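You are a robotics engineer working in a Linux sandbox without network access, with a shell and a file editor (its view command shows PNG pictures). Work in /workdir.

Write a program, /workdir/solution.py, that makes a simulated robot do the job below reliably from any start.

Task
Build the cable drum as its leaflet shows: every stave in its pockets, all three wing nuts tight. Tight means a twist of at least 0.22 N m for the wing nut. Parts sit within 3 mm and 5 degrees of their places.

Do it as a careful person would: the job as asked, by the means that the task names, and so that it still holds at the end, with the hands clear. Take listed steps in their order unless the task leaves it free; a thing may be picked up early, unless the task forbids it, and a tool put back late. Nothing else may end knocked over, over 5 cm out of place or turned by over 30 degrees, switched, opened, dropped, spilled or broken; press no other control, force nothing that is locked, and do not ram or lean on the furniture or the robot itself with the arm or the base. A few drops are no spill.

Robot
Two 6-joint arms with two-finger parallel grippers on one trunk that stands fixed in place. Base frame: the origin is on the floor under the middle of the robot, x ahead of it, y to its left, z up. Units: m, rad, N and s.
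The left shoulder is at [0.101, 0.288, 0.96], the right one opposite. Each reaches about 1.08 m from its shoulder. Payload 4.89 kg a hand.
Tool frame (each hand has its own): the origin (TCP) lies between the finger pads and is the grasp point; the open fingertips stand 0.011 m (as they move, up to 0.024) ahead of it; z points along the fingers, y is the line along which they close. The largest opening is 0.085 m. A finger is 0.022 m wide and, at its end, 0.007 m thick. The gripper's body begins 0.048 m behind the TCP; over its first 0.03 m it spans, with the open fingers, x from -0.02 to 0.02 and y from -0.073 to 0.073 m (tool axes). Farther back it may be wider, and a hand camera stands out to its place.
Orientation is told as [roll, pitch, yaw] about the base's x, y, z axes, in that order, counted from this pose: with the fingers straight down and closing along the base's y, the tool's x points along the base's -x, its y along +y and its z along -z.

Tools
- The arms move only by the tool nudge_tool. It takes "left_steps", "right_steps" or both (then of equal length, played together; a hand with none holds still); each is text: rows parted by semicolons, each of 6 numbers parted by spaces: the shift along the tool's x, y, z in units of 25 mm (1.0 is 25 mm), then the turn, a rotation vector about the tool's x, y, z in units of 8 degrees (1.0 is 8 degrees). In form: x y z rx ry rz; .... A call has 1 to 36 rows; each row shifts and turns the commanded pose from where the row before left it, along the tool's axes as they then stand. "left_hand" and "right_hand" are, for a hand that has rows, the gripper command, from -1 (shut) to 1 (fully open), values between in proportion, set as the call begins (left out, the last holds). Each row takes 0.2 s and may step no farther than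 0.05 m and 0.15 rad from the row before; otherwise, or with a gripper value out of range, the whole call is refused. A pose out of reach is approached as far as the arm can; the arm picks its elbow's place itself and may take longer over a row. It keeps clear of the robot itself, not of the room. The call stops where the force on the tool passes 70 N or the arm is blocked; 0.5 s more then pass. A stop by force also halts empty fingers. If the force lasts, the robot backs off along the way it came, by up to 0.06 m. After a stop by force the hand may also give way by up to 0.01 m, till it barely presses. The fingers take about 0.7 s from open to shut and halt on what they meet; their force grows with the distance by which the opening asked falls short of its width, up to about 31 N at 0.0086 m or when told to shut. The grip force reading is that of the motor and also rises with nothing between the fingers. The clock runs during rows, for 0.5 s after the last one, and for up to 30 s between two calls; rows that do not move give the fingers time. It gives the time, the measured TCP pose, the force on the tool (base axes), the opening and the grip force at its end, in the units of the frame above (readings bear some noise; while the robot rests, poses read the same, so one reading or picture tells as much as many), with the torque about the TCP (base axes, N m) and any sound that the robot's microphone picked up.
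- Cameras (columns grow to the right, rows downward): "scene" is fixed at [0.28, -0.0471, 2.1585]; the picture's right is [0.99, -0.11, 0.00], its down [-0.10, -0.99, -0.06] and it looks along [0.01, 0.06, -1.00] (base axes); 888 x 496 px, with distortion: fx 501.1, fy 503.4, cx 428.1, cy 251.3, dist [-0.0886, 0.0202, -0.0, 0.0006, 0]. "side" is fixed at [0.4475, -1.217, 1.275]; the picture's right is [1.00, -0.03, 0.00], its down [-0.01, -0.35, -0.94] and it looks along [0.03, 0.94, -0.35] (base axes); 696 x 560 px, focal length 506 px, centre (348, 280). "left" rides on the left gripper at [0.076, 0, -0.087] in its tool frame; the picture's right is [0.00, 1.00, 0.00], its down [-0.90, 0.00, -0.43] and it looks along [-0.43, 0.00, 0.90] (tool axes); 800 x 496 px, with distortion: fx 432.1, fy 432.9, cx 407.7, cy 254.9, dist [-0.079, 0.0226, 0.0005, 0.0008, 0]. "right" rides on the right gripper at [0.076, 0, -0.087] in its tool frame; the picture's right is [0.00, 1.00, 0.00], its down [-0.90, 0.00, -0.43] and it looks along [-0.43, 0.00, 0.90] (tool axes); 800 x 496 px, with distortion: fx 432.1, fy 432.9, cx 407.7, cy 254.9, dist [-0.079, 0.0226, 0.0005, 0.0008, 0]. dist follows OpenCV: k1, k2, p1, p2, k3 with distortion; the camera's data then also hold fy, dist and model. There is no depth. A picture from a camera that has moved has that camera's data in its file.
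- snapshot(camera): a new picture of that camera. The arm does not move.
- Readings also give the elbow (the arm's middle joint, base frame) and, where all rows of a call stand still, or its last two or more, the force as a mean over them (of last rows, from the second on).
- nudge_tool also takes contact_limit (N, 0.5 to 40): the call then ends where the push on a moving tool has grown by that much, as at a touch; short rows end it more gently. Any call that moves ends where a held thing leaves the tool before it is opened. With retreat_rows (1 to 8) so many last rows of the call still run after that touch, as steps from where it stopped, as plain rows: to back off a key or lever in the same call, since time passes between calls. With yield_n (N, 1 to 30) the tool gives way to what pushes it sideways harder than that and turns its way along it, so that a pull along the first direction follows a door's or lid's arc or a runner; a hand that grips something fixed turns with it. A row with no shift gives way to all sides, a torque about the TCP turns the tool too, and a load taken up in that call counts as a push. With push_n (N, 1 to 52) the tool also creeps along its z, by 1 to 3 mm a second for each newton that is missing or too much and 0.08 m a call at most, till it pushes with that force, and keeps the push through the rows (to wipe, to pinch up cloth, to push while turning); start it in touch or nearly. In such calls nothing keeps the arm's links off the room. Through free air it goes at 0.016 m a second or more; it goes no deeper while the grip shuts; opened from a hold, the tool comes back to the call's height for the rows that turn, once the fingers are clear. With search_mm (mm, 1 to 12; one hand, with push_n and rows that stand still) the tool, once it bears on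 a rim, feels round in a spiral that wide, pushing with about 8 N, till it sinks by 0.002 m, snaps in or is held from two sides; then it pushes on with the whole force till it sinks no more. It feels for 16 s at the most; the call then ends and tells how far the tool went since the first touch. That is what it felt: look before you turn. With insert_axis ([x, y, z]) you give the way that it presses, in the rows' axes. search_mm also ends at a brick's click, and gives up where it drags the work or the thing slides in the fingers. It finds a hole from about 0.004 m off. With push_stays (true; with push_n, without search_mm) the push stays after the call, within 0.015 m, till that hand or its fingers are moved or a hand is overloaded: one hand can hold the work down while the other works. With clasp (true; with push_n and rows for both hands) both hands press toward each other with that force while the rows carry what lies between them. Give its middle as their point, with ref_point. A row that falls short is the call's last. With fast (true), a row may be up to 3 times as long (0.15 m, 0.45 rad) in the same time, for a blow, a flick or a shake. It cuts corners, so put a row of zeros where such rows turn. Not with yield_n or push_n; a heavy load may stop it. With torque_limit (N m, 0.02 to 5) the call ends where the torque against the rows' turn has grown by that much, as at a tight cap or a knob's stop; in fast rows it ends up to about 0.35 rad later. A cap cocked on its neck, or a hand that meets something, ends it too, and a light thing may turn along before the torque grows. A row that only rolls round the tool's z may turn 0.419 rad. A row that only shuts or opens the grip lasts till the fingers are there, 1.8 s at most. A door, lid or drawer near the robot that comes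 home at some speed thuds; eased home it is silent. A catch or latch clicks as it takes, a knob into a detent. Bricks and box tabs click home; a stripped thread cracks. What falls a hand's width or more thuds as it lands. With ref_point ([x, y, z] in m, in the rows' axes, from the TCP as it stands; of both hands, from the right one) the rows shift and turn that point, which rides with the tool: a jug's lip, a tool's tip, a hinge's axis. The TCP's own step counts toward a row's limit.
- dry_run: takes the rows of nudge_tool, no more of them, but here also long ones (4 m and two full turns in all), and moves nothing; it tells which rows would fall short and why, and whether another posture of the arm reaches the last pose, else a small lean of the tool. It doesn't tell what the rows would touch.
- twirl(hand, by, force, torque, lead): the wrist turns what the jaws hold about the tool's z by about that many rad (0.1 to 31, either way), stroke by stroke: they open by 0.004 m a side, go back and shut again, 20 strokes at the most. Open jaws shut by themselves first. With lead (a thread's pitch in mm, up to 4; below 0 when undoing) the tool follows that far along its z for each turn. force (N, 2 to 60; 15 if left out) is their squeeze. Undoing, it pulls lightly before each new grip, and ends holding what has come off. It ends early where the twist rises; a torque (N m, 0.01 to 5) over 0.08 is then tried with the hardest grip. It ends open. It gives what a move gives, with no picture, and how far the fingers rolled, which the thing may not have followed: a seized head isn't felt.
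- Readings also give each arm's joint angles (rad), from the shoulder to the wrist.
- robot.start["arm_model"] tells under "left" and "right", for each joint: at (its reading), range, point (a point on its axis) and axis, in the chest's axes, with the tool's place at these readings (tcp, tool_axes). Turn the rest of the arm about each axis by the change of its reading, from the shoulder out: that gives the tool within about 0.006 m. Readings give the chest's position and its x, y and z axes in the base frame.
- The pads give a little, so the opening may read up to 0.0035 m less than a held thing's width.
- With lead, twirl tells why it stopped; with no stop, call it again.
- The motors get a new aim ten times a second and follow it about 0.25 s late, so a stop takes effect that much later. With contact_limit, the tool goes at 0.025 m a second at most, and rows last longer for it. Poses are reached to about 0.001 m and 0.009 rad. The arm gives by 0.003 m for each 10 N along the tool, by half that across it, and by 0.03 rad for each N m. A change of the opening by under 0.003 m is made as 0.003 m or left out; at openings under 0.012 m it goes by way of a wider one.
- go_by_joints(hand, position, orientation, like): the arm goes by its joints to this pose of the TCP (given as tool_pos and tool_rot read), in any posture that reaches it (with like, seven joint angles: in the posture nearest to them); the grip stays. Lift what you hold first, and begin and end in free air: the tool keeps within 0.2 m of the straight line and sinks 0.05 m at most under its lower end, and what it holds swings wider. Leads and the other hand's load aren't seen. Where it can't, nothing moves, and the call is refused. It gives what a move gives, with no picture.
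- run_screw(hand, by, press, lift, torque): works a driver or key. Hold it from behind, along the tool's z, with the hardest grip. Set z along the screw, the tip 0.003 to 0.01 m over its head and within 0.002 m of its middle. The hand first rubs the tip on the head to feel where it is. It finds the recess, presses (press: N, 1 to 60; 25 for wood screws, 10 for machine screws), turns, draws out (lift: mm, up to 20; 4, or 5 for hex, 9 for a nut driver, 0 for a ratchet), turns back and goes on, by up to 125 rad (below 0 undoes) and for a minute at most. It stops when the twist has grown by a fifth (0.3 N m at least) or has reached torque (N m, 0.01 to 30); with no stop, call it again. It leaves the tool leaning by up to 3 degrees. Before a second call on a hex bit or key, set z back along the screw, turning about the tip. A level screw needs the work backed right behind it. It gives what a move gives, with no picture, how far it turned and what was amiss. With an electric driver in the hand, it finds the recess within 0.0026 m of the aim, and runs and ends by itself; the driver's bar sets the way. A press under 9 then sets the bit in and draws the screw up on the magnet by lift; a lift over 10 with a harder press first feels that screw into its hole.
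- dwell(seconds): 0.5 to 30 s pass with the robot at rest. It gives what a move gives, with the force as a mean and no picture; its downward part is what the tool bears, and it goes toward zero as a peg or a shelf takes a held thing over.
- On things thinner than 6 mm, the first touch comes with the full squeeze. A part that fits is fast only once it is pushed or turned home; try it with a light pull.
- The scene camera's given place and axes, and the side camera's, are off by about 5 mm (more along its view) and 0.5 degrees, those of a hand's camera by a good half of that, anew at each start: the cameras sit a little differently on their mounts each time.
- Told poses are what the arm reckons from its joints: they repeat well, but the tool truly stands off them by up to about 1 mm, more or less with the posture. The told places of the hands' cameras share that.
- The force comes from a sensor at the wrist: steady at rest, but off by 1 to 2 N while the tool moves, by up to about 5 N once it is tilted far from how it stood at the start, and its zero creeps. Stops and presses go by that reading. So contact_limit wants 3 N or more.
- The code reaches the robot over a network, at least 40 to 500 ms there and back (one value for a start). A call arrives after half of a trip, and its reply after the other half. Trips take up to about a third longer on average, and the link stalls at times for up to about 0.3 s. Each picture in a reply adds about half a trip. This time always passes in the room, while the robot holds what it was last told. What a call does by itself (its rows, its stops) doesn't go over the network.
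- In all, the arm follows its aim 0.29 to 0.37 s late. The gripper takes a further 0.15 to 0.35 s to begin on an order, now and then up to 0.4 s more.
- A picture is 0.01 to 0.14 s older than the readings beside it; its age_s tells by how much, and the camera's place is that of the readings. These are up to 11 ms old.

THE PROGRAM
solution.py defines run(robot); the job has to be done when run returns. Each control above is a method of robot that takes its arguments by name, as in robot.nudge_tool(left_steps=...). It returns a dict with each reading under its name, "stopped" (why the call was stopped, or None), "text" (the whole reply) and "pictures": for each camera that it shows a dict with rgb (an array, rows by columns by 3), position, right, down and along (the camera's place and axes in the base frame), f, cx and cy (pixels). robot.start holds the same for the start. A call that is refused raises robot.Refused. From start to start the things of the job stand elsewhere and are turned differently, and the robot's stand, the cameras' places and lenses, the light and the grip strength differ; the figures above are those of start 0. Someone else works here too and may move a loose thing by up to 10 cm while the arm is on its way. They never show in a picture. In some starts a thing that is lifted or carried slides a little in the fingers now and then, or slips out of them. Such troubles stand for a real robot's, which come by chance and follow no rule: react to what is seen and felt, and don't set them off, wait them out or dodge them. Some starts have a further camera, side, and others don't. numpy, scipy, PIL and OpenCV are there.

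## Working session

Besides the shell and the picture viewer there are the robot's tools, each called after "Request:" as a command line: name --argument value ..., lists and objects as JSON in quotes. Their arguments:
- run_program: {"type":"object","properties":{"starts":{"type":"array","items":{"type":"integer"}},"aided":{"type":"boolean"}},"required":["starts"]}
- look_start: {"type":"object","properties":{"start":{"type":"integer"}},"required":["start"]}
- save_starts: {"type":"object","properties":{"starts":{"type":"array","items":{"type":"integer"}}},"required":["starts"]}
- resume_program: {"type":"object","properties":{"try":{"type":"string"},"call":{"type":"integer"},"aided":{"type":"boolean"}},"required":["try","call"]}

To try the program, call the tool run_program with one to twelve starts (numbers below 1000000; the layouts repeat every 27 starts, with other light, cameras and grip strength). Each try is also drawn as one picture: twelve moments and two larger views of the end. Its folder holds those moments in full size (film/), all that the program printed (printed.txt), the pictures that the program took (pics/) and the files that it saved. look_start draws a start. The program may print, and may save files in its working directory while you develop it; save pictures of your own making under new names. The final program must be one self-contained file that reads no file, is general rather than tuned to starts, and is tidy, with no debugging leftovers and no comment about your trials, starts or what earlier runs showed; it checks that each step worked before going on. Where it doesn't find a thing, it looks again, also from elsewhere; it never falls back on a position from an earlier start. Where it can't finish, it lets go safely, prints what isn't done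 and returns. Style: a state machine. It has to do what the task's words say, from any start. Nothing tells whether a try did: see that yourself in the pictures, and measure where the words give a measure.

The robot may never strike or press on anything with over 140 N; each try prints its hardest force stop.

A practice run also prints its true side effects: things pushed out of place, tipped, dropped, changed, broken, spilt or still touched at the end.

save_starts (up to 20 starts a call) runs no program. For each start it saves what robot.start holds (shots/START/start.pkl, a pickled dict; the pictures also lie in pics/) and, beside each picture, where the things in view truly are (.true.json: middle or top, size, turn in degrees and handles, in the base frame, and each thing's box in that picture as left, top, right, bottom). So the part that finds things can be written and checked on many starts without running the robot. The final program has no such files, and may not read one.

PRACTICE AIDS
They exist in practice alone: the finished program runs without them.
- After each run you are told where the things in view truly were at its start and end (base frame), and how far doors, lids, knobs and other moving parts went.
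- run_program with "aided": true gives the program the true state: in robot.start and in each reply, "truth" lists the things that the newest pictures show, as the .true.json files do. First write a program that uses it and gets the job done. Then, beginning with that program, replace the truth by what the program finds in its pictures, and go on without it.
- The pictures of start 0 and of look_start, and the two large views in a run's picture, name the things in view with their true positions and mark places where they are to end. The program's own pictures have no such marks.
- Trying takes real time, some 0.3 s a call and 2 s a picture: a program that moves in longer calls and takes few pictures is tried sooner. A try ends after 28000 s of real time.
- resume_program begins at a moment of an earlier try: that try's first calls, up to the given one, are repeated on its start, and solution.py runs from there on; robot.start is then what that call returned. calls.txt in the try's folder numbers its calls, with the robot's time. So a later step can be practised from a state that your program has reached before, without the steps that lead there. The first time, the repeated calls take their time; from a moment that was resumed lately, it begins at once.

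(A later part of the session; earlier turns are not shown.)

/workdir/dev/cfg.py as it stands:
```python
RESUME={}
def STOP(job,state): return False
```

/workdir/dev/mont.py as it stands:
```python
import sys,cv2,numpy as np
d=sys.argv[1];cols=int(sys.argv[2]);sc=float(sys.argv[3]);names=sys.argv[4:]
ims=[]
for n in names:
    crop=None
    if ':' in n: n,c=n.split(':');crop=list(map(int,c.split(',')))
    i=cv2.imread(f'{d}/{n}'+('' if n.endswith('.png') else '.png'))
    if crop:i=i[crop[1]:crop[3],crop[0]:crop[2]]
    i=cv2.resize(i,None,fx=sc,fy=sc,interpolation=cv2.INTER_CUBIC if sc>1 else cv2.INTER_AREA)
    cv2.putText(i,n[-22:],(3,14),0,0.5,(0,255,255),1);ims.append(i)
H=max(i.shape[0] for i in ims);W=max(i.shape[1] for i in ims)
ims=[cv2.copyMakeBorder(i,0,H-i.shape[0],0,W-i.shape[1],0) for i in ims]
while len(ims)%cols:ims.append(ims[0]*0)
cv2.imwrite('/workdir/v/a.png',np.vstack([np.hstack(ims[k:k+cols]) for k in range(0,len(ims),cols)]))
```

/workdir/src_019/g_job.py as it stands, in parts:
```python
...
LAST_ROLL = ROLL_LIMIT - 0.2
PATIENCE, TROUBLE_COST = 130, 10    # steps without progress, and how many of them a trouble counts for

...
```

```bash
cd /workdir; cat src/b_vision.py
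```

```text
# ---------------------------------------------------------------- pictures
MAT = np.array([0.63, 1.0, 0.83])               # colour of the bench mat once a camera's cast is taken out
CHANNELS = {"red": (1, 0, 0),                   # wood against the mat and against holes
            "bare": (1, -MAT[0], 0),            # anything but the mat
            "warm": (0.5, 0.5, -(1 + MAT[0]) / (2 * MAT[2])),       # wood and brass against the mat
            "brass": (0.3, 0.3, -1)}            # brass and staves against the flanges


class View:
    """One picture of a hand camera, with the camera's pose in the base frame."""

    def __init__(self, picture, tool=Pose(), mount=CAMERA, width=OPEN, balance=(1, 1, 1)):
        self.rgb = cv2.GaussianBlur(picture["rgb"] * np.array(balance, np.float32), (0, 0), 0.7)
        self.focal = np.array([picture["f"], picture.get("fy", picture["f"])], float)
        self.centre = np.array([picture["cx"], picture["cy"]], float)
        self.dist = np.array(picture.get("dist", np.zeros(5)), float)
        self.tool, self.camera = tool, tool @ mount
        self.images = {name: self.rgb @ np.array(weights, np.float32) for name, weights in CHANNELS.items()}
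        light = cv2.GaussianBlur(self.rgb.max(2), (0, 0), 0.8) + 6
        bare, warm = (cv2.GaussianBlur(self.images[name], (0, 0), 0.8) / light for name in ("bare", "warm"))
        red, _, blue = cv2.split(cv2.GaussianBlur(self.rgb, (0, 0), 0.8))
        amber = np.clip(14 * (0.52 - blue / (red + 1)), -1, 1)      # staves and nuts are more amber than the flanges
        masks = {"is_warm": warm > 0.2, "is_grey": (bare > 0.13) & (warm <= 0.2), "is_mat": (bare <= 0.13) & (warm <= 0.2),
                 "is_amber": (warm > 0.2) & (amber > 0.3), "is_wood": (warm > 0.2) & (amber <= 0.3)}
        self.images.update({name: mask.astype(np.float32) for name, mask in masks.items()}, colour=self.rgb, amber=amber,
                           steel=100 * self.rgb.min(2) / (light + 2))
        self.shown = 1 - self.fill([tool(s) for s in finger_solids(width)], 1)
        self.shown[:3], self.shown[-3:], self.shown[:, :3], self.shown[:, -3:] = 0, 0, 0, 0

    def project(self, points):
        q = (np.asarray(points) - self.camera.p) @ self.camera.R
        depth = np.maximum(q[..., 2], 1e-3)
        x, y = np.clip(q[..., 0] / depth, -3, 3), np.clip(q[..., 1] / depth, -3, 3)
        r = x * x + y * y
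        k1, k2, p1, p2, k3 = self.dist
        gain = 1 + r * (k1 + r * (k2 + r * k3))
        return np.stack([x * gain + 2 * p1 * x * y + p2 * (r + 2 * x * x),
                         y * gain + p1 * (r + 2 * y * y) + 2 * p2 * x * y], -1) * self.focal + self.centre

    @staticmethod
    def sample(image, pixels):
        grid = np.asarray(pixels, np.float32)
        flat = grid.reshape(-1, grid.shape[-2], 2)
        values = cv2.remap(image, flat[..., 0], flat[..., 1], cv2.INTER_LINEAR, borderValue=0)
        return values.reshape(grid.shape[:-1] + image.shape[2:])

    def fill(self, solids, grow):
        """Mask of convex solids, given by their corners in the base frame."""
        mask = np.zeros(self.rgb.shape[:2], np.uint8)
        for corners in solids:
            hull = cv2.convexHull(np.round(self.project(corners) * 8).astype(np.int32))
            cv2.fillConvexPoly(mask, hull, 1, shift=3)
        return cv2.dilate(mask, np.ones((2 * grow + 1,) * 2, np.uint8)).astype(np.float32)

    def behind(self, solids, grow=2):
        """The same view without what these solids hide."""
        view = copy.copy(self)
        view.shown = self.shown * (1 - self.fill(solids, grow))
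        return view


def gather(views, points, *names):
    """The mean of each named image at these points over the views that show them, and how many views do."""
    sums = np.zeros((len(names) + 1,) + np.shape(points)[:-1], np.float32)
    for view in views:
        pixels = view.project(points)
        shown = view.sample(view.shown, pixels) > 0.99
        sums += np.array([view.sample(view.images[name], pixels) for name in names] + [shown]) * shown
    return (*(sums[:-1] / np.maximum(sums[-1], 1)), sums[-1])


def share(views, points, name):
    """The mean of an image over the points of each set, as far as they are shown."""
    values, count = gather(views, points, name)
    return (values * count).sum(-1) / np.maximum(count.sum(-1), 1)


# ---------------------------------------------------------------- shapes
def line(a, b, count, bright, margin=0.08):
    """Points of an edge, each with the edge's direction and the way to its brighter side."""
    a, b = np.array(a, float), np.array(b, float)
    return np.array([[a + (b - a) * t, unit(b - a), bright] for t in np.linspace(margin, 1 - margin, count)])


def circle(centre, radius, count, bright):
    return np.array([[centre + e * radius, np.cross(EZ, e), bright * e] for e in ring(count)])


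def rectangle(pose, half_x, half_y, counts, bright):
    edges = []
    for s in (1, -1):
        edges.append(line(pose((-half_x, s * half_y, 0)), pose((half_x, s * half_y, 0)), counts[0], s * bright * pose.R[:, 1]))
        edges.append(line(pose((s * half_x, -half_y, 0)), pose((s * half_x, half_y, 0)), counts[1], s * bright * pose.R[:, 0], 0.25))
    return np.concatenate(edges)


class Drawing:
    """A part known by fixed edges, which show in one channel."""

    def __init__(self, channel, edges):
        self.channel, self.fixed = channel, np.concatenate(edges)

    def edges(self, view, pose):
        return self.fixed


class Outline:
    """A part known by the outline of a few convex pieces."""

    def __init__(self, channel, pieces):
        self.channel, self.pieces = channel, pieces

    def edges(self, view, pose):
        eye = pose.inv()(view.camera.p)
        flats = [view.project(pose(p)).astype(np.float32) for p in self.pieces]
        orders = [cv2.convexHull(f, returnPoints=False).ravel() for f in flats]
        found = []
        for k, (piece, flat, order) in enumerate(zip(self.pieces, flats, orders)):
            others = [f[o] for j, (f, o) in enumerate(zip(flats, orders)) if j != k]
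            for i, j in zip(order, np.roll(order, -1)):
                count = int(min(16, np.ceil(np.linalg.norm(flat[j] - flat[i]) / 4 - 0.3)))
                if count < 1:
                    continue
                along = unit(piece[j] - piece[i])
                inward = unit(np.cross(along, piece[i] - eye))
                inward *= np.sign(inward @ (piece.mean(0) - piece[i]))
                for t in (np.arange(count) + 0.5) / count:
                    pixel = tuple(map(float, flat[i] + (flat[j] - flat[i]) * t))
                    if all(cv2.pointPolygonTest(o, pixel, True) < -2 for o in others):
                        found.append([piece[i] + (piece[j] - piece[i]) * t, along, inward])
        return np.array(found).reshape(-1, 3, 3)


class Block:
    """A convex part known by all the edges that face the camera."""

    def __init__(self, corners):
        hull = ConvexHull(corners)
        self.channel = "colour"
        self.creases = [(*corners[np.intersect1d(hull.simplices[i], hull.simplices[j])], hull.equations[[i, j]])
                        for i, near in enumerate(hull.neighbors) for j in near
                        if i < j and hull.equations[i, :3] @ hull.equations[j, :3] < 0.999]

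    def edges(self, view, pose):
        eye, found = pose.inv()(view.camera.p), [np.zeros((0, 3, 3))]
        for a, b, planes in self.creases:
            count = int(min(12, np.linalg.norm(np.subtract(*view.project(pose([a, b])))) / 4))
            if count > 2 and (planes @ np.r_[eye, 1] > 0.001).any():
                found.append(line(a, b, count, unit(np.cross(b - a, a - eye))))
        return np.concatenate(found)


def finger_edges():
    """The light strip on each open finger and the far edges of its pad, in the tool frame."""
    half, tip, root = 0.0426, 0.011, -0.0265
    edges = []
    for s in (1, -1):
        inner, outer = s * (half + 0.00144), s * (half + 0.0065)
        edges += [line((FINGER_HALF, inner, root), (FINGER_HALF, inner, tip - 0.002), 14, s * EY),
                  line((FINGER_HALF, outer, root), (FINGER_HALF, outer, tip - 0.002), 14, -s * EY),
                  line((FINGER_HALF, inner, root), (FINGER_HALF, outer, root), 7, EZ, 0.2),
                  line((-FINGER_HALF, s * half, root), (-FINGER_HALF, s * half, tip - 0.002), 14, EX),
                  line((-0.008, s * half, tip), (0.008, s * half, tip), 7, EZ)]
    return edges


def nut_pieces():
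    """Origin in the middle of the base, z up the bore, x along the wings."""
    wing = np.array([[7.1, 3.0], [14.9, 7.4], [19.0, 14.3], [18.1, 20.1], [12.2, 21.2], [5.2, 10.0]]) / 1000
    hub = np.r_[ring(16) * 0.0086, ring(16) * 0.0072 + EZ * 0.0102]
    return [hub] + [np.array([[s * u, v, h] for u, h in wing for v in (-0.0022, 0.0022)]) for s in (1, -1)]


def stave_corners():
    """Origin in the middle, x along the width, y through the thickness, z along the length."""
    w, t, h = STAVE_W / 2, STAVE_T / 2, STAVE_L / 2
    return np.r_[box((-w, w), (-t, t), (BEVEL_L - h, h - BEVEL_L)), box((BEVEL - w, w - BEVEL), (BEVEL - t, t - BEVEL), (-h, h))]


PIECES = {"stave": [stave_corners()], "nut": nut_pieces(), "washer": [cylinder(WASHER_R, 0, WASHER_T)],
          "cover": [cylinder(FLANGE_R, -FLANGE_T, 0, n=48), cylinder(BUSH_R, 0, BUSH_H)],
          "base": [cylinder(FLANGE_R, -FLANGE_T, 0, n=48)] + [cylinder(BOLT_R, 0, BOLT_H, b, 8) for b in BOLTS],
          "rack": [box((-RACK_HALF[0], RACK_HALF[0]), (-RACK_HALF[1], RACK_HALF[1]), (0, RACK_H))]}

FINGERS = Drawing("colour", finger_edges())
RIM = Drawing("red", [circle(ORIGIN, FLANGE_R, 90, -1)])
POCKET_RING = Drawing("red", [rectangle(p.at_height(0), POCKET_L / 2, POCKET_W / 2, (8, 3), 1) for p in POCKETS])
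BASE = Drawing("red", [RIM.fixed, POCKET_RING.fixed, circle(ORIGIN, AXLE_R, 20, 1)])
COVER = Drawing("red", [RIM.fixed] + [circle(b, HOLE_R, 20, 1) for b in BOLTS])
BOLT_END = Outline("steel", [np.r_[cylinder(BOLT_R, 0, BOLT_OUT - 0.003), ring(24) * TIP_R + EZ * BOLT_OUT]])
BOLT_ENDS = Outline("steel", [BOLT_END.pieces[0] + b + EZ * COVER_H for b in BOLTS])
RACK = Outline("bare", PIECES["rack"])
RACKED = Drawing("red", [rectangle(s.raised(STAVE_L / 2), (STAVE_W - BEVEL) / 2, (STAVE_T - BEVEL) / 2, (6, 2), -1) for s in SLOTS]
                 + [rectangle(s.at_height(RACK_H), POCKET_L / 2, POCKET_W / 2, (6, 2), 1) for s in SLOTS])
WASHER = Drawing("steel", [circle(EZ * WASHER_T, WASHER_R - 0.0002, 48, -1), circle(EZ * WASHER_T, WASHER_BORE, 20, 1)])
# On edge, a washer's faces mirror the ground and only the top of its rim shows.
WASHER_ON_EDGE = Drawing("steel", [[[e * WASHER_R + EZ * z, np.cross(EZ, e), bright * EZ] for e in ring(48) if e[1] > 0.6]
                                   for z, bright in ((0, 1), (WASHER_T, -1))])
NUT = Outline("brass", PIECES["nut"])
STAVE = Block(stave_corners())


# ---------------------------------------------------------------- fitting shapes to pictures
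def seek(view, shape, pose, reach):
    """Look across each of the shape's edges for the strongest step in the picture."""
    edges = shape.edges(view, pose)
    if len(edges):
        edges = edges[view.sample(view.shown, view.project(pose(edges[:, 0]))) > 0.99]
    if not len(edges):
        return np.zeros((0, 3)), np.zeros((0, 2)), np.zeros((0, 2)), 0
    pixels = view.project(pose(edges[:, 0]))
    along = unit(view.project(pose(edges[:, 0] + 1e-4 * edges[:, 1])) - pixels)
    normal = along[:, ::-1] * (1, -1)
    side = ((view.project(pose(edges[:, 0] + 1e-4 * edges[:, 2])) - pixels) * normal).sum(1)
    normal[side < 0] *= -1
    steps = np.arange(-reach - 1.5, reach + 1.6, 0.5)
    lines = pixels[:, None] + steps[None, :, None] * normal[:, None]
    profile = np.mean([view.sample(view.images[shape.channel], lines + k * along[:, None]) for k in (-1.2, 0, 1.2)], axis=0)
    slope = profile[:, 2:] - profile[:, :-2]
    if slope.ndim == 3:
        slope = np.linalg.norm(slope, axis=2)
    rows, peak = np.arange(len(slope)), slope[:, 1:-1].argmax(1) + 1
    before, top, after = slope[rows, peak - 1], slope[rows, peak], slope[rows, peak + 1]
    offset = steps[peak + 1] + 0.25 * (before - after) / np.minimum(before - 2 * top + after, -1e-6)
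    good = (top > 2.5) & (top >= before) & (top >= after)
    return edges[good, 0], (pixels + normal * offset[:, None])[good], normal[good], len(edges)


Fit = namedtuple("Fit", "pose support count")
ON_PLANE = np.array([0.004, 0.004, 0, 0, 0, 0.05])


def fit(views, shape, pose, slack, reaches=(6, 3, 2), frame=None):
    """Move the shape onto the edges seen. slack: how far it may shift and turn along the frame's axes (0: not)."""
    slack = np.array(slack, float)
    free = np.eye(6)[slack > 0] * slack[slack > 0, None]
    x = np.zeros(len(free))
    frame = frame or pose
    within = frame.inv() @ pose

    def posed(x):
        return frame.nudged(x @ free) @ within

    def misses(x):
        now = posed(x)
        return np.concatenate([((v.project(now(p)) - q) * n).sum(1) for v, (p, q, n, _) in zip(views, seen)])

    for reach in reaches:
        seen = [seek(v, shape, posed(x), reach) for v in views]
        for scale in (reach / 2, reach / 3, reach / 4, reach / 4):
            r = misses(x)
            J = np.array([(misses(x + 1e-3 * e) - r) * 1e3 for e in np.eye(len(x))]).T
            weight = 0.5 / (1 + (r / scale) ** 2)
            x = x - np.linalg.solve(J.T @ (J * weight[:, None]) + np.eye(len(x)), J.T @ (r * weight) + x)
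    count = int((np.abs(misses(x)) < 0.9).sum())
    return Fit(posed(x), count / max(1, sum(s[3] for s in seen)), count)


def best_fit(fits):
    return max(fits, key=lambda f: f.count * f.support)


def in_colour(shape):
    """The same shape, sought by any step in colour: sharper, but only for a close start."""
    shape = copy.copy(shape)
    shape.channel = "colour"
    return shape


def track(views, shape, pose, slack, frame=None):
    """A fit from a start that is a few pixels off at the most."""
    rough = fit(views, shape, pose, slack, (5, 3), frame)
    fine = fit(views, in_colour(shape), rough.pose, np.array(slack) / 2, (2,), rough.pose @ pose.inv() @ (frame or pose))
    return fine if fine.support > 0.8 * rough.support else rough


def best_guess(views, shape, guesses, step, limit=25):
    """The pose under which the two sides of the shape's edges differ most."""
    frames = np.array([np.r_[g.R.T, [g.p]] for g in guesses])
    score = np.zeros(len(guesses))
    for view in views:
        edges = shape.edges(view, guesses[len(guesses) // 2])
        if len(edges):
            sides = [view.project(np.c_[edges[:, 0] + s * edges[:, 2], np.ones(len(edges))] @ frames) for s in (step, -step)]
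            bright, dark = (view.sample(view.images[shape.channel], pixels) for pixels in sides)
            contrast = np.linalg.norm(bright - dark, axis=2) if bright.ndim == 3 else bright - dark
            shown = np.minimum(*(view.sample(view.shown, pixels) for pixels in sides)) > 0.99
            score += (np.clip(contrast, -limit / 4, limit) * shown).sum(1)
    return guesses[score.argmax()]


def around(pose, *spans, frame=None):
    """Poses on a grid about this one; a span is (axis of the frame, 0 to 5; reach; step)."""
    frame = frame or pose
    within = frame.inv() @ pose
    twists = np.zeros((1, 6))
    for axis, reach, step in spans:
        count = round(reach / step)
        twists = (twists[:, None] + np.outer(np.arange(-count, count + 1) * step, np.eye(6)[axis])).reshape(-1, 6)
    turns = Rotation.from_rotvec(twists[:, 3:]).as_matrix()
    return [frame @ Pose(t[:3], R) @ within for t, R in zip(twists, turns)]


def placed(p, R, points):
    """The points under each of many poses, which are given as an array of places and an array of turns."""
    return points @ R.transpose(0, 2, 1) + p[:, None]


def evolve(score, p, R, shift, turn, flock=200, brood=12):
    """Random search: the best poses of each region are shaken ever more gently. Gives (score, pose), the best first."""
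    rng, value = np.random.default_rng(0), score(p, R)
    order = np.argsort(-value)
    regions = np.round(np.c_[p / (3 * shift), np.abs(R[:, 2]) / (3 * turn)])
    order = order[np.sort(np.unique(regions[order], axis=0, return_index=True)[1])]
    for scale in np.geomspace(1, 0.06, 30):
        order = order[:int(flock * max(scale, 0.3))]
        p, R, value = p[order], R[order], value[order]
        ps = np.repeat(p, brood, 0) + rng.normal(0, shift * scale, (len(p) * brood, 3))
        Rs = Rotation.from_rotvec(rng.normal(0, turn * scale, ps.shape)).as_matrix() @ np.repeat(R, brood, 0)
        values = score(ps, Rs)
        best = values.reshape(-1, brood).argmax(1) + np.arange(len(p)) * brood
        better = values[best] > value
        p[better], R[better], value[better] = ps[best[better]], Rs[best[better]], values[best[better]]
        order = np.argsort(-value)
    return [(value[i], Pose(p[i], R[i])) for i in order]


def find_mount(pictures):
    """Where the camera truly sits on its hand, from the open fingers in its pictures."""
    views = [View(p) for p in pictures]
    for view in views:
        view.shown = np.ones_like(view.shown)
        view.images["light"] = 60 * np.log(view.rgb.min(2) + 10)
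    strips = Drawing("light", [FINGERS.fixed[FINGERS.fixed[:, 0, 0] == FINGER_HALF]])
    shifts = around(Pose(), (0, 0.009, 0.0006), (1, 0.009, 0.0006), (2, 0.009, 0.0015))
    slack = [0.005] * 3 + [0.004] * 3
    rough = fit(views, FINGERS, best_guess(views, strips, shifts, 0.0008), slack, (4, 2)).pose
    found = max((fit(views, FINGERS, pose, slack, (3, 2, 2)) for pose in around(rough, (2, 0.009, 0.0015))), key=lambda f: f.count)
    return found.pose.inv() @ CAMERA if found.support > 0.8 else None


def find_balance(pictures):
    """Gains that give the bench mat its true colour in this camera's pictures."""
    rgb = np.concatenate([cv2.blur(v.rgb, (7, 7))[v.shown > 0] for v in map(View, pictures)])
    mat = rgb[(rgb[:, 0] < 0.75 * rgb[:, 1]) & (rgb[:, 2] < 1.05 * rgb[:, 1]) & (rgb[:, 1] > 25)]
    return MAT / np.median(mat / mat[:, 1:2], axis=0) if len(mat) > 20000 else None
```

```bash
cd /workdir; cat src/c_bench.py
```

```text
# ---------------------------------------------------------------- finding things on the bench
class Plan:
    """A grid laid over the bench."""

    def __init__(self, low, high, cell):
        self.low, self.cell = np.array(low[:2], float), cell
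        self.xy = np.stack(np.meshgrid(*(np.arange(low[i], high[i], cell) for i in (0, 1)), indexing="ij"), -1)
        self.shape = self.xy.shape[:2]

    def points(self, z):
        return np.dstack([self.xy, np.full(self.shape, z)])

    def index(self, points):
        cells = np.round((np.asarray(points)[..., :2] - self.low) / self.cell).astype(int)
        return np.clip(cells[..., 0], 0, self.shape[0] - 1), np.clip(cells[..., 1], 0, self.shape[1] - 1)

    def offsets(self, reach):
        steps = np.arange(-int(reach / self.cell) - 1, int(reach / self.cell) + 2) * self.cell
        return np.stack(np.meshgrid(steps, steps, [0.0], indexing="ij"), -1)[:, :, 0]

    def mean(self, image, kernel):
        return cv2.filter2D(image, -1, kernel.astype(np.float32) / kernel.sum(), borderType=cv2.BORDER_CONSTANT)

    def ring_mean(self, image, inner, outer):
        radius = apart(self.offsets(outer), ORIGIN)
        return self.mean(image, (radius >= inner) & (radius <= outer))

    def grown(self, image, by):
        return cv2.dilate(image, (apart(self.offsets(by), ORIGIN) <= by + 1e-6).astype(np.uint8))

    def room(self, mask):
        """For each cell of a mask, the distance to the nearest cell outside it."""
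        return cv2.distanceTransform(mask.astype(np.uint8), cv2.DIST_L2, 5) * self.cell

    def peaks(self, score, least, spacing):
        score, found = score.copy(), []
        while score.max() > least and len(found) < 12:
            found.append(np.unravel_index(score.argmax(), self.shape))
            score[apart(self.xy, self.xy[found[-1]]) < spacing] = -np.inf
        return found

    def heights(self, solids):
        """The top of the highest solid over each cell; 0 where there is none."""
        tops = np.zeros(self.shape, np.float32)
        for corners in sorted(solids, key=lambda c: c[:, 2].max()):
            cells = np.round((corners[:, 1::-1] - self.low[::-1]) / self.cell * 8).astype(np.int32)
            cv2.fillConvexPoly(tops, cv2.convexHull(cells), float(corners[:, 2].max()), shift=3)
        return tops


REACH_LOW, REACH_HIGH = (0.4, -0.75), (1.3, 0.85)
PLAN = Plan(REACH_LOW, REACH_HIGH, 0.002)
ROUGH = Plan(REACH_LOW, REACH_HIGH, 0.005)


MIDDLE_H = {"nut": NUT_H / 2, "washer": WASHER_T / 2}


class Part:
    def __init__(self, kind, pose):
        self.kind = kind
        self.pose = pose @ Pose(ORIGIN, rx(np.pi)) if kind == "stave" and pose.R[2, 2] < 0 else pose    # its ends are alike

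    @property
    def upright(self):
        return self.pose.R[2, 2] > 0.95

    @property
    def roll(self):
        """How steeply its x axis rises."""
        return np.arcsin(np.clip(self.pose.R[2, 0], -1, 1))

    @property
    def is_floor(self):
        """Whether its first piece has a level top on which things may lie."""
        return self.kind in ("base", "rack", "cover") and bool(self.pose.lean < 0.03)

    @property
    def middle(self):
        return self.pose(EZ * MIDDLE_H.get(self.kind, 0))

    @property
    def corners(self):
        return self.pose(np.concatenate(PIECES[self.kind]))


def solids_of(parts):
    return [part.pose(piece) for part in parts for piece in PIECES[part.kind]]


LEVELS = np.arange(0.66, 0.96, 0.0125)


def find_cover(views):
    """The top flange, however it lies: a steel bush in the middle of a wooden disc."""
    bushes = []
    for z in LEVELS:
        grey, warm, _ = gather(views, ROUGH.points(z), "is_grey", "is_warm")
        likeness = ROUGH.ring_mean(grey, BUSH_BORE, BUSH_R) + ROUGH.ring_mean(warm, 0.03, 0.1)
        bushes += [[*ROUGH.xy[cell], z] for cell in ROUGH.peaks(likeness, 1.1, 0.03)]
    if not bushes:
        return None
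    R = np.array([rot(outward(a) * deg(lean)) for lean in (0, 7, 15, 25, 35, 45, 55) for a in angles(1 + min(lean, 15))] * len(bushes))
    p = np.repeat(bushes, len(R) // len(bushes), 0) - R[:, :, 2] * BUSH_H

    def score(p, R):
        inner, outer = (gather(views, placed(p, R, ring(30) * (FLANGE_R + s)), "red")[0] for s in (-0.003, 0.003))
        return (np.clip(inner - outer, -10, 60).mean(1) / 60 + share(views, placed(p, R, ring(12) * 0.11), "is_warm")
                + share(views, placed(p, R, ring(8) * (BUSH_R + BUSH_BORE) / 2 + EZ * BUSH_H), "is_grey"))

    disc = best_fit(fit(views, RIM, pose, (0.004, 0.004, 0.004, 0.03, 0.03, 0)) for _, pose in evolve(score, p, R, 0.006, 0.05, 60)[:4])
    if disc.support < 0.4:
        return None
    hole_bolt_washer = np.r_[cylinder(0.0035, 0, BOLT_OUT - 0.003, n=12), cylinder(WASHER_R - 0.001, 0.001, WASHER_T, n=12)]
    marks = np.concatenate([b + hole_bolt_washer for b in BOLTS])
    turns = around(disc.pose, (5, deg(60), deg(0.5)))
    return turns[share(views, [t(marks) for t in turns], "is_wood").argmin()]


def find_base(views):
    """The wooden disc that lies flat in these views, at whatever height."""
    scores = []
    for z in LEVELS:
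        warm, count = gather(views, ROUGH.points(z), "is_warm")
        wood = (2 * warm - 1) * (count > 0)
        scores.append(ROUGH.ring_mean(wood, FLANGE_R - 0.022, FLANGE_R - 0.003) - ROUGH.ring_mean(wood, FLANGE_R + 0.003, FLANGE_R + 0.022))
    for cell in ROUGH.peaks(np.max(scores, axis=0), 0.7, 0.2):
        guess = Pose([*ROUGH.xy[cell], LEVELS[np.argmax([s[cell] for s in scores])]])
        guess = best_guess(views, RIM, around(guess, (0, 0.018, 0.003), (1, 0.018, 0.003), (2, 0.03, 0.003)), 0.003, 60)
        disc = fit(views, RIM, guess, (0.01, 0.01, 0.01, 0, 0, 0))
        if disc.support > 0.4:
            return turn_of_base(views, disc.pose)
    return None


def turn_of_base(views, disc):
    """The pockets give the turn up to a ninth; the bolts stand in every third gap."""
    guess = best_guess(views, POCKET_RING, around(disc, (5, deg(20), deg(1))), 0.002)
    base = fit(views, BASE, guess, (0.003, 0.003, 0.003, 0, 0, 0.03), (3, 2)).pose

    def bolts_seen(pose):
        axes = pose(np.concatenate([b + np.outer(np.linspace(0.01, BOLT_H - 0.004, 20), EZ) for b in BOLTS]))
        total = 0
        for view in views:
            aside = 2 * BOLT_R * unit(np.cross(axes - view.camera.p, EZ))
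            on, left, right = (view.sample(view.rgb, view.project(axes + s * aside)) for s in (0, 1, -1))
            ridge = np.minimum(np.linalg.norm(on - left, axis=1), np.linalg.norm(on - right, axis=1))
            total += np.minimum(ridge, 40) @ view.sample(view.shown, view.project(axes))
        return total

    return max((base.spun(deg(a)) for a in (0, 40, 80)), key=bolts_seen)


def find_rack(views, z, last=None):
    """The dark rack, with or without staves in it."""
    grey, mat, bare, _ = gather(views, ROUGH.points(z + RACK_H), "is_grey", "is_mat", "bare")
    dark = ((grey > 0.3) & (mat < 0.1) & (bare < 45)).astype(np.float32)
    guesses = [(np.inf, last)] if last else []
    for yaw in np.arange(0, np.pi, deg(5)):
        beyond = (np.abs(ROUGH.offsets(0.16) @ rz(yaw))[..., :2] - RACK_HALF).max(-1)
        inside, border = beyond < 0, (beyond > 0) & (beyond < 0.02)
        score = np.minimum(2 * ROUGH.mean(dark, inside), 0.8) - 2 * ROUGH.mean(mat, inside) - 2 * ROUGH.mean(dark, border) + ROUGH.mean(mat, border)
        guesses.append((score.max(), Pose([*ROUGH.xy[np.unravel_index(score.argmax(), ROUGH.shape)], z], rz(yaw))))
    fits = []
    for score, guess in sorted(guesses, key=lambda g: -g[0])[:5]:
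        guess = best_guess(views, RACK, around(guess, (0, 0.018, 0.003), (1, 0.018, 0.003), (5, deg(4.5), deg(1.5))), 0.003, 10)
        staves = solids_of(Part("stave", guess @ slot) for slot in SLOTS)
        fits.append(fit([v.behind(staves) for v in views], RACK, guess, (0.005, 0.005, 0, 0, 0, 0.03)))
    best = max(fits, key=lambda f: f.count)
    if best.support < 0.25:
        return None
    guess = best_guess(views, RACKED, around(best.pose, (0, 0.012, 0.002), (1, 0.012, 0.002), (5, deg(3), deg(1))), 0.002, 40)
    return fit(views, RACKED, guess, ON_PLANE, (3, 2)).pose


def rested(kind, R):
    """The pose of a part that is turned so, with its middle over the origin and its lowest point level with it."""
    return Pose(-R[:, 2] * MIDDLE_H.get(kind, 0) * LEVEL - EZ * (np.concatenate(PIECES[kind]) @ R[2]).min(), R)


# A nut rests on its side, upright, on its wing tips, rolled toward a wing, on one wing or upside down: tilt and roll.
NUT_TIPPED = deg(119)
NUT_RESTS = [rested("nut", R) for R in (rx(deg(90)), rx(0), rx(NUT_TIPPED), rx(deg(90)) @ rz(deg(18)), rx(deg(90)) @ rz(deg(-18)),
                                        ry(deg(49)), rx(np.pi))]
NUT_BODY = np.concatenate([0.75 * piece + 0.25 * piece.mean(0) for piece in PIECES["nut"]])


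def nearest_views(views, spot):
    return sorted(views, key=lambda v: (gather([v], spot + ring(8) * 0.02)[0].sum() < 4, np.linalg.norm(v.camera.p - spot)))[:3]


def stances(spot, yaws):
    """Positions round a spot, each in all of these turns."""
    steps = np.arange(-5, 6) * 0.0015
    return np.tile(spot + box(steps, steps, (0,)), (len(yaws), 1)), np.repeat([rz(a) for a in yaws], len(steps) ** 2, 0)


def fit_nut(views, spot):
    """The nut that rests near this spot of a level surface, in the attitude that suits the pictures best."""
    views, (p, R), fits = nearest_views(views, spot), stances(spot, angles(36)), []
    for rank, rest in enumerate(NUT_RESTS):
        body = placed(p, R, rest(NUT_BODY))
        best = (2 * share(views, body, "is_warm") + share(views, body, "is_amber")).argmax()
        guess = Pose(p[best], R[best]) @ rest
        each = [track([view], NUT, guess, (0.004, 0.004, 0, 0, 0, 0.2), Pose(spot)) for view in views]
        fits.append((sum(f.count * f.support for f in each) * (1.1 if rank < 2 else 1), best_fit(each)))
    return max(fits, key=lambda f: f[0])[1]


def fit_washer(views, spot):
    return best_fit(fit([view], WASHER, Pose(spot), (0.004, 0.004, 0, 0, 0, 0)) for view in views)


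def fit_washer_on_edge(views, spot):
    views, (p, R), rest = nearest_views(views, spot), stances(spot, angles(36)[:18]), rested("washer", rx(deg(90)))
    rim = np.array([rest(outward(deg(a)) * WASHER_R + EZ * z) for a in range(30, 151, 10) for z in (0.001, WASHER_T - 0.001)])
    best = share(views, placed(p, R, rim), "is_grey").argmax()
    guess = Pose(p[best], R[best])
    return best_fit(fit([view], WASHER_ON_EDGE, guess @ rest, (0.0005, 0.003, 0, 0, 0, 0.1), (4, 2), guess) for view in views)


def find_small_parts(views, region, z, ground):
    """Washers and nuts on a level surface of this colour class, the surest first."""
    brass = "is_amber" if ground == "is_wood" else "is_warm"
    plain, grey, warm, count = gather(views, PLAN.points(z + WASHER_T), ground, "is_grey", brass)
    seen = ((count > 0) & region).astype(np.float32)

    def ring_share(image, inner, outer):
        return PLAN.ring_mean(image * seen, inner, outer) / np.maximum(PLAN.ring_mean(seen, inner, outer), 0.4)

    if ground == "is_grey":
        spots = [best_guess(views, in_colour(WASHER), [Pose(p) for p in PLAN.points(z)[region]], 0.0012).p]
    else:
        score = (ring_share(grey, 0.0065, 0.0125) - ring_share(grey, 0.016, 0.02)) * (ring_share(plain, 0.016, 0.022) > 0.4)
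        spots = [np.array([*PLAN.xy[cell], z]) for cell in PLAN.peaks(score, 0.5, 0.025)]
    fits = [("washer", fit_washer(views, spot)) for spot in spots]
    inside, outside = ring_share(warm, 0, 0.017), ring_share(warm, 0.024, 0.028)
    stands_out = (inside > outside + 0.12) & (ring_share(plain, 0.022, 0.028) > 0.4) & (seen > 0)
    for cell in PLAN.peaks(stands_out * (4 + inside - 3 * outside), 0, 0.035):
        weight = warm * seen * (apart(PLAN.xy, PLAN.xy[cell]) < 0.024)
        spot = np.array([*np.tensordot(weight, PLAN.xy, 2) / weight.sum(), z])
        nut = fit_nut(views, spot)
        if share(views, nut.pose(NUT_BODY), "is_amber") > 0.2 + 2 * share(views, spot + ring(40) * 0.03 + EZ * WASHER_T, brass):
            fits.append(("nut", nut))
    fits.sort(key=lambda f: -f[1].support)
    if ground == "is_mat":
        top = gather(views, PLAN.points(z + 2 * WASHER_R - 0.002), "is_grey")[0]
        score = (PLAN.ring_mean(top, 0, 0.007) - 4 * PLAN.ring_mean(top, 0.022, 0.028)) * (inside < 0.1) * seen
        fits += [("washer", fit_washer_on_edge(views, np.array([*PLAN.xy[cell], z]))) for cell in PLAN.peaks(score, 0.4, 0.03)]
    return [Part(kind, f.pose) for kind, f in fits if f.support > 0.55 and f.count > 12]


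class StaveSearch:
    """Explains the amber in the pictures stave by stave."""

    HALF = np.array([STAVE_W, STAVE_T, STAVE_L]) / 2
    BODY = box((-0.0195, -0.007, 0.007, 0.0195), (-0.0035, 0.0035), np.linspace(-0.046, 0.046, 6))
    SIGNS = box((-1, 1), (-1, 1), (-1, 1))
    EDGES = np.argwhere(np.tril((SIGNS[:, None] != SIGNS).sum(2) == 1))

    def __init__(self, views, flanges):
        self.views, self.found = views, []
        self.votes = [v.shown * np.where(v.images["is_warm"] > 0, np.where(v.fill(flanges, 2) > 0, v.images["amber"], 1), -2) for v in views]
        self.tones = [np.log(v.rgb[..., 0] + 10) for v in views]
        self.fresh = [v.shown.copy() for v in views]

    def accept(self, pose):
        """What this stave explains counts for less from now on."""
        self.found.append(pose)
        for view, votes, fresh in zip(self.views, self.votes, self.fresh):
            np.minimum(votes, 1 - 0.6 * view.fill([pose(stave_corners())], 2), out=votes)
            cv2.polylines(fresh, view.project(pose(self.SIGNS * self.HALF))[self.EDGES].round().astype(np.int32), False, 0, 5)

    def by_colour(self, points, quorum=3):
        total = count = 0
        for view, votes in zip(self.views, self.votes):
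            pixels = view.project(points)
            total, count = total + view.sample(votes, pixels).mean(-1), count + view.sample(view.shown, pixels).mean(-1)
        return total / np.maximum(count, quorum)

    def by_edges(self, p, R, quorum=3):
        corners, total, count = placed(p, R, self.SIGNS * (self.HALF - 0.0004)), 0, 0
        for view, tone, fresh in zip(self.views, self.tones, self.fresh):
            eye = np.einsum("ni,nij->nj", view.camera.p - p, R)
            a, b = view.project(corners)[:, self.EDGES].astype(np.float32).transpose(2, 0, 1, 3)
            length = np.linalg.norm(b - a, axis=2) + 0.01
            weight = np.tile(np.sqrt(length) * (eye[:, None] * self.SIGNS[self.EDGES].mean(1) > self.HALF).any(2), 4)
            across = np.tile((b - a)[..., ::-1] * np.float32((2, -2)) / length[..., None], (4, 1))
            pixels = np.concatenate([a + (b - a) * t for t in (0.12, 0.37, 0.63, 0.88)], axis=1)
            step = np.minimum(4 * np.abs(view.sample(tone, pixels + across) - view.sample(tone, pixels - across)), 1)
            total = total + np.average(step * view.sample(fresh, pixels), 1, weight + 1e-6)
            count = count + np.average(view.sample(view.shown, pixels), 1, weight + 1e-6)
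        return total / np.maximum(count, quorum)

    def standing_in(self, place, lean):
        """The pose of the stave in a slot or a pocket, where it stands straight or leans by this much; None if there is none."""
        poses = [place @ Pose(EZ * -0.042, rx(a)) @ Pose(EZ * 0.042) for a in (0, lean, -lean)]
        p, R = np.array([pose.p for pose in poses]), np.array([pose.R for pose in poses])
        colour, edges = self.by_colour(placed(p, R, self.BODY[self.BODY[:, 2] > -0.035]), 1), self.by_edges(p, R, 1)
        best = np.argmax(colour + edges + (0.05, 0, 0))
        return poses[best] if colour[best] > 0.62 and edges[best] > 0.48 else None

    def stray(self, floor, region):
        """The pose of one more stave, which rests anyhow on this height map; None if there is none."""
        rng, ground = np.random.default_rng(0), floor[region].min()
        cells = np.concatenate([ROUGH.points(z)[region[PLAN.index(ROUGH.xy)]] for z in ground + np.arange(0.006, 0.125, 0.008)])
        cells = cells[cells[:, 2] > floor[PLAN.index(cells)]]
        cells = cells[np.concatenate([self.by_colour(c[:, None]) for c in np.array_split(cells, len(cells) // 20000 + 1)]) > 0.45]
        if len(cells) < 10:
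            return None
        R = Rotation.from_quat(rng.normal(size=(15000, 4))).as_matrix()
        for k, attitude in enumerate((rx(0), rx(np.pi / 2), ry(np.pi / 2))):
            R[k::6] = Rotation.from_rotvec(rng.uniform(0, np.pi, (2500, 1)) * EZ).as_matrix() @ attitude
        p = cells[rng.integers(len(cells), size=len(R))] + R[:, :, 2] * rng.uniform(-0.035, 0.035, (len(R), 1))

        def score(p, R):
            body = placed(p, R, self.BODY)
            over = body[..., 2] - floor[PLAN.index(body)]
            sunk, afloat = np.maximum(-over, 0).mean(1), np.maximum(over.min(1) - 0.005, 0)
            shared = sum((np.abs(other.inv()(body)) < self.HALF + 0.001).all(2).mean(1) for other in self.found)
            return self.by_colour(body) + self.by_edges(p, R) - 90 * sunk - 3 * afloat - shared - 2 * (~region[PLAN.index(body)]).mean(1)

        distinct = []
        for value, pose in evolve(score, p, R, 0.007, 0.2):
            if all(np.linalg.norm(pose.p - other.p) > 0.004 or np.abs(pose.R.T @ other.R).diagonal().min() < 0.99 for _, other in distinct):
                distinct.append((value, pose))
        views = [v.behind([other(stave_corners()) for other in self.found], 0) for v in self.views]
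        fits = [(value, fit(views, STAVE, pose, [0.002] * 3 + [0.04] * 3, (3, 2))) for value, pose in distinct[:8]]
        value, best = max(fits, key=lambda f: f[0] + f[1].support)
        return best.pose if value > 0.9 and best.support > 0.42 else None
```

```bash
cd /workdir; python3 dev/mont.py runs/020_start111/pics 3 0.62 029_left 057_left 059_left 083_left 089_left 096_left 146_left 199_left 206_left 227_left 250_left 255_left
```

```text
(no output)
```

View /workdir/v/a.png

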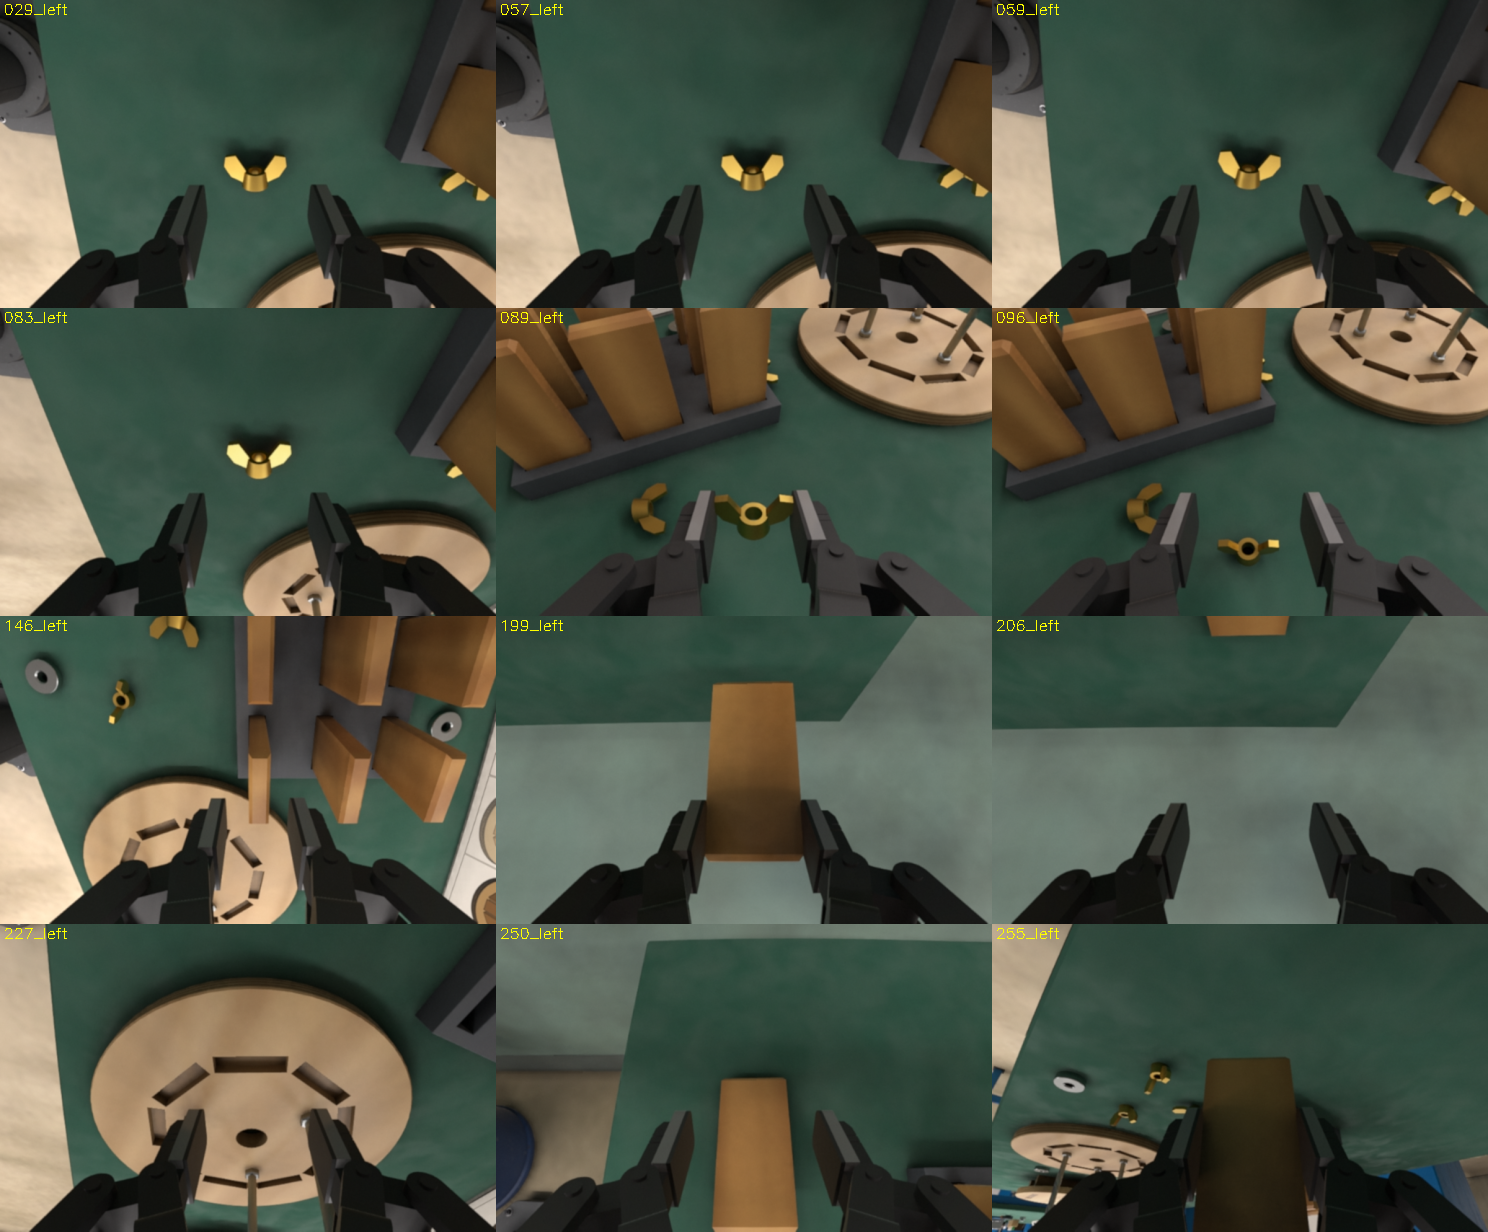

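```bash
cd /workdir; python3 dev/mont.py runs/020_start111/pics 4 0.47 194_left 261_left 265_left 289_left 317_left 323_left 327_left 333_left 337_left 341_left 346_left 356_left 372_left 393_left 401_left 408_left
```

```text
(no output)
```

View /workdir/v/a.png

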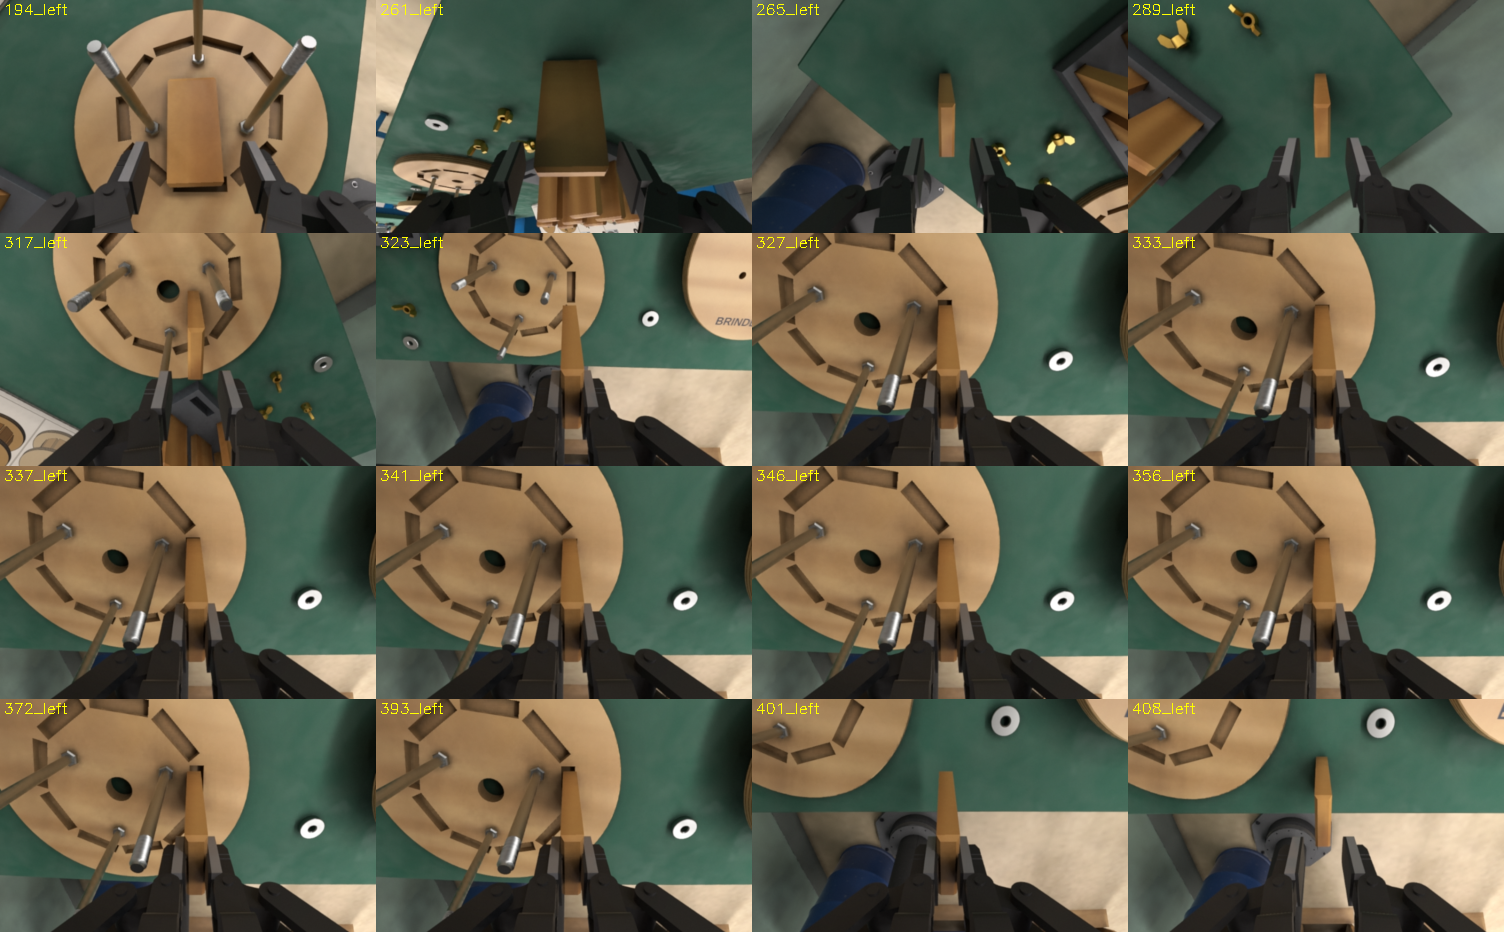

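```bash
cd /workdir; sed -i 's/^PATIENCE, TROUBLE_COST = 130, 10 /PATIENCE, TROUBLE_COST = 320, 10 /' src/g_job.py; grep -n "^PATIENCE" src/g_job.py; python3 dev/build.py dev/cfg.py
```

```text
35:PATIENCE, TROUBLE_COST = 320, 10    # steps without progress, and how many of them a trouble counts for
2161 lines
```

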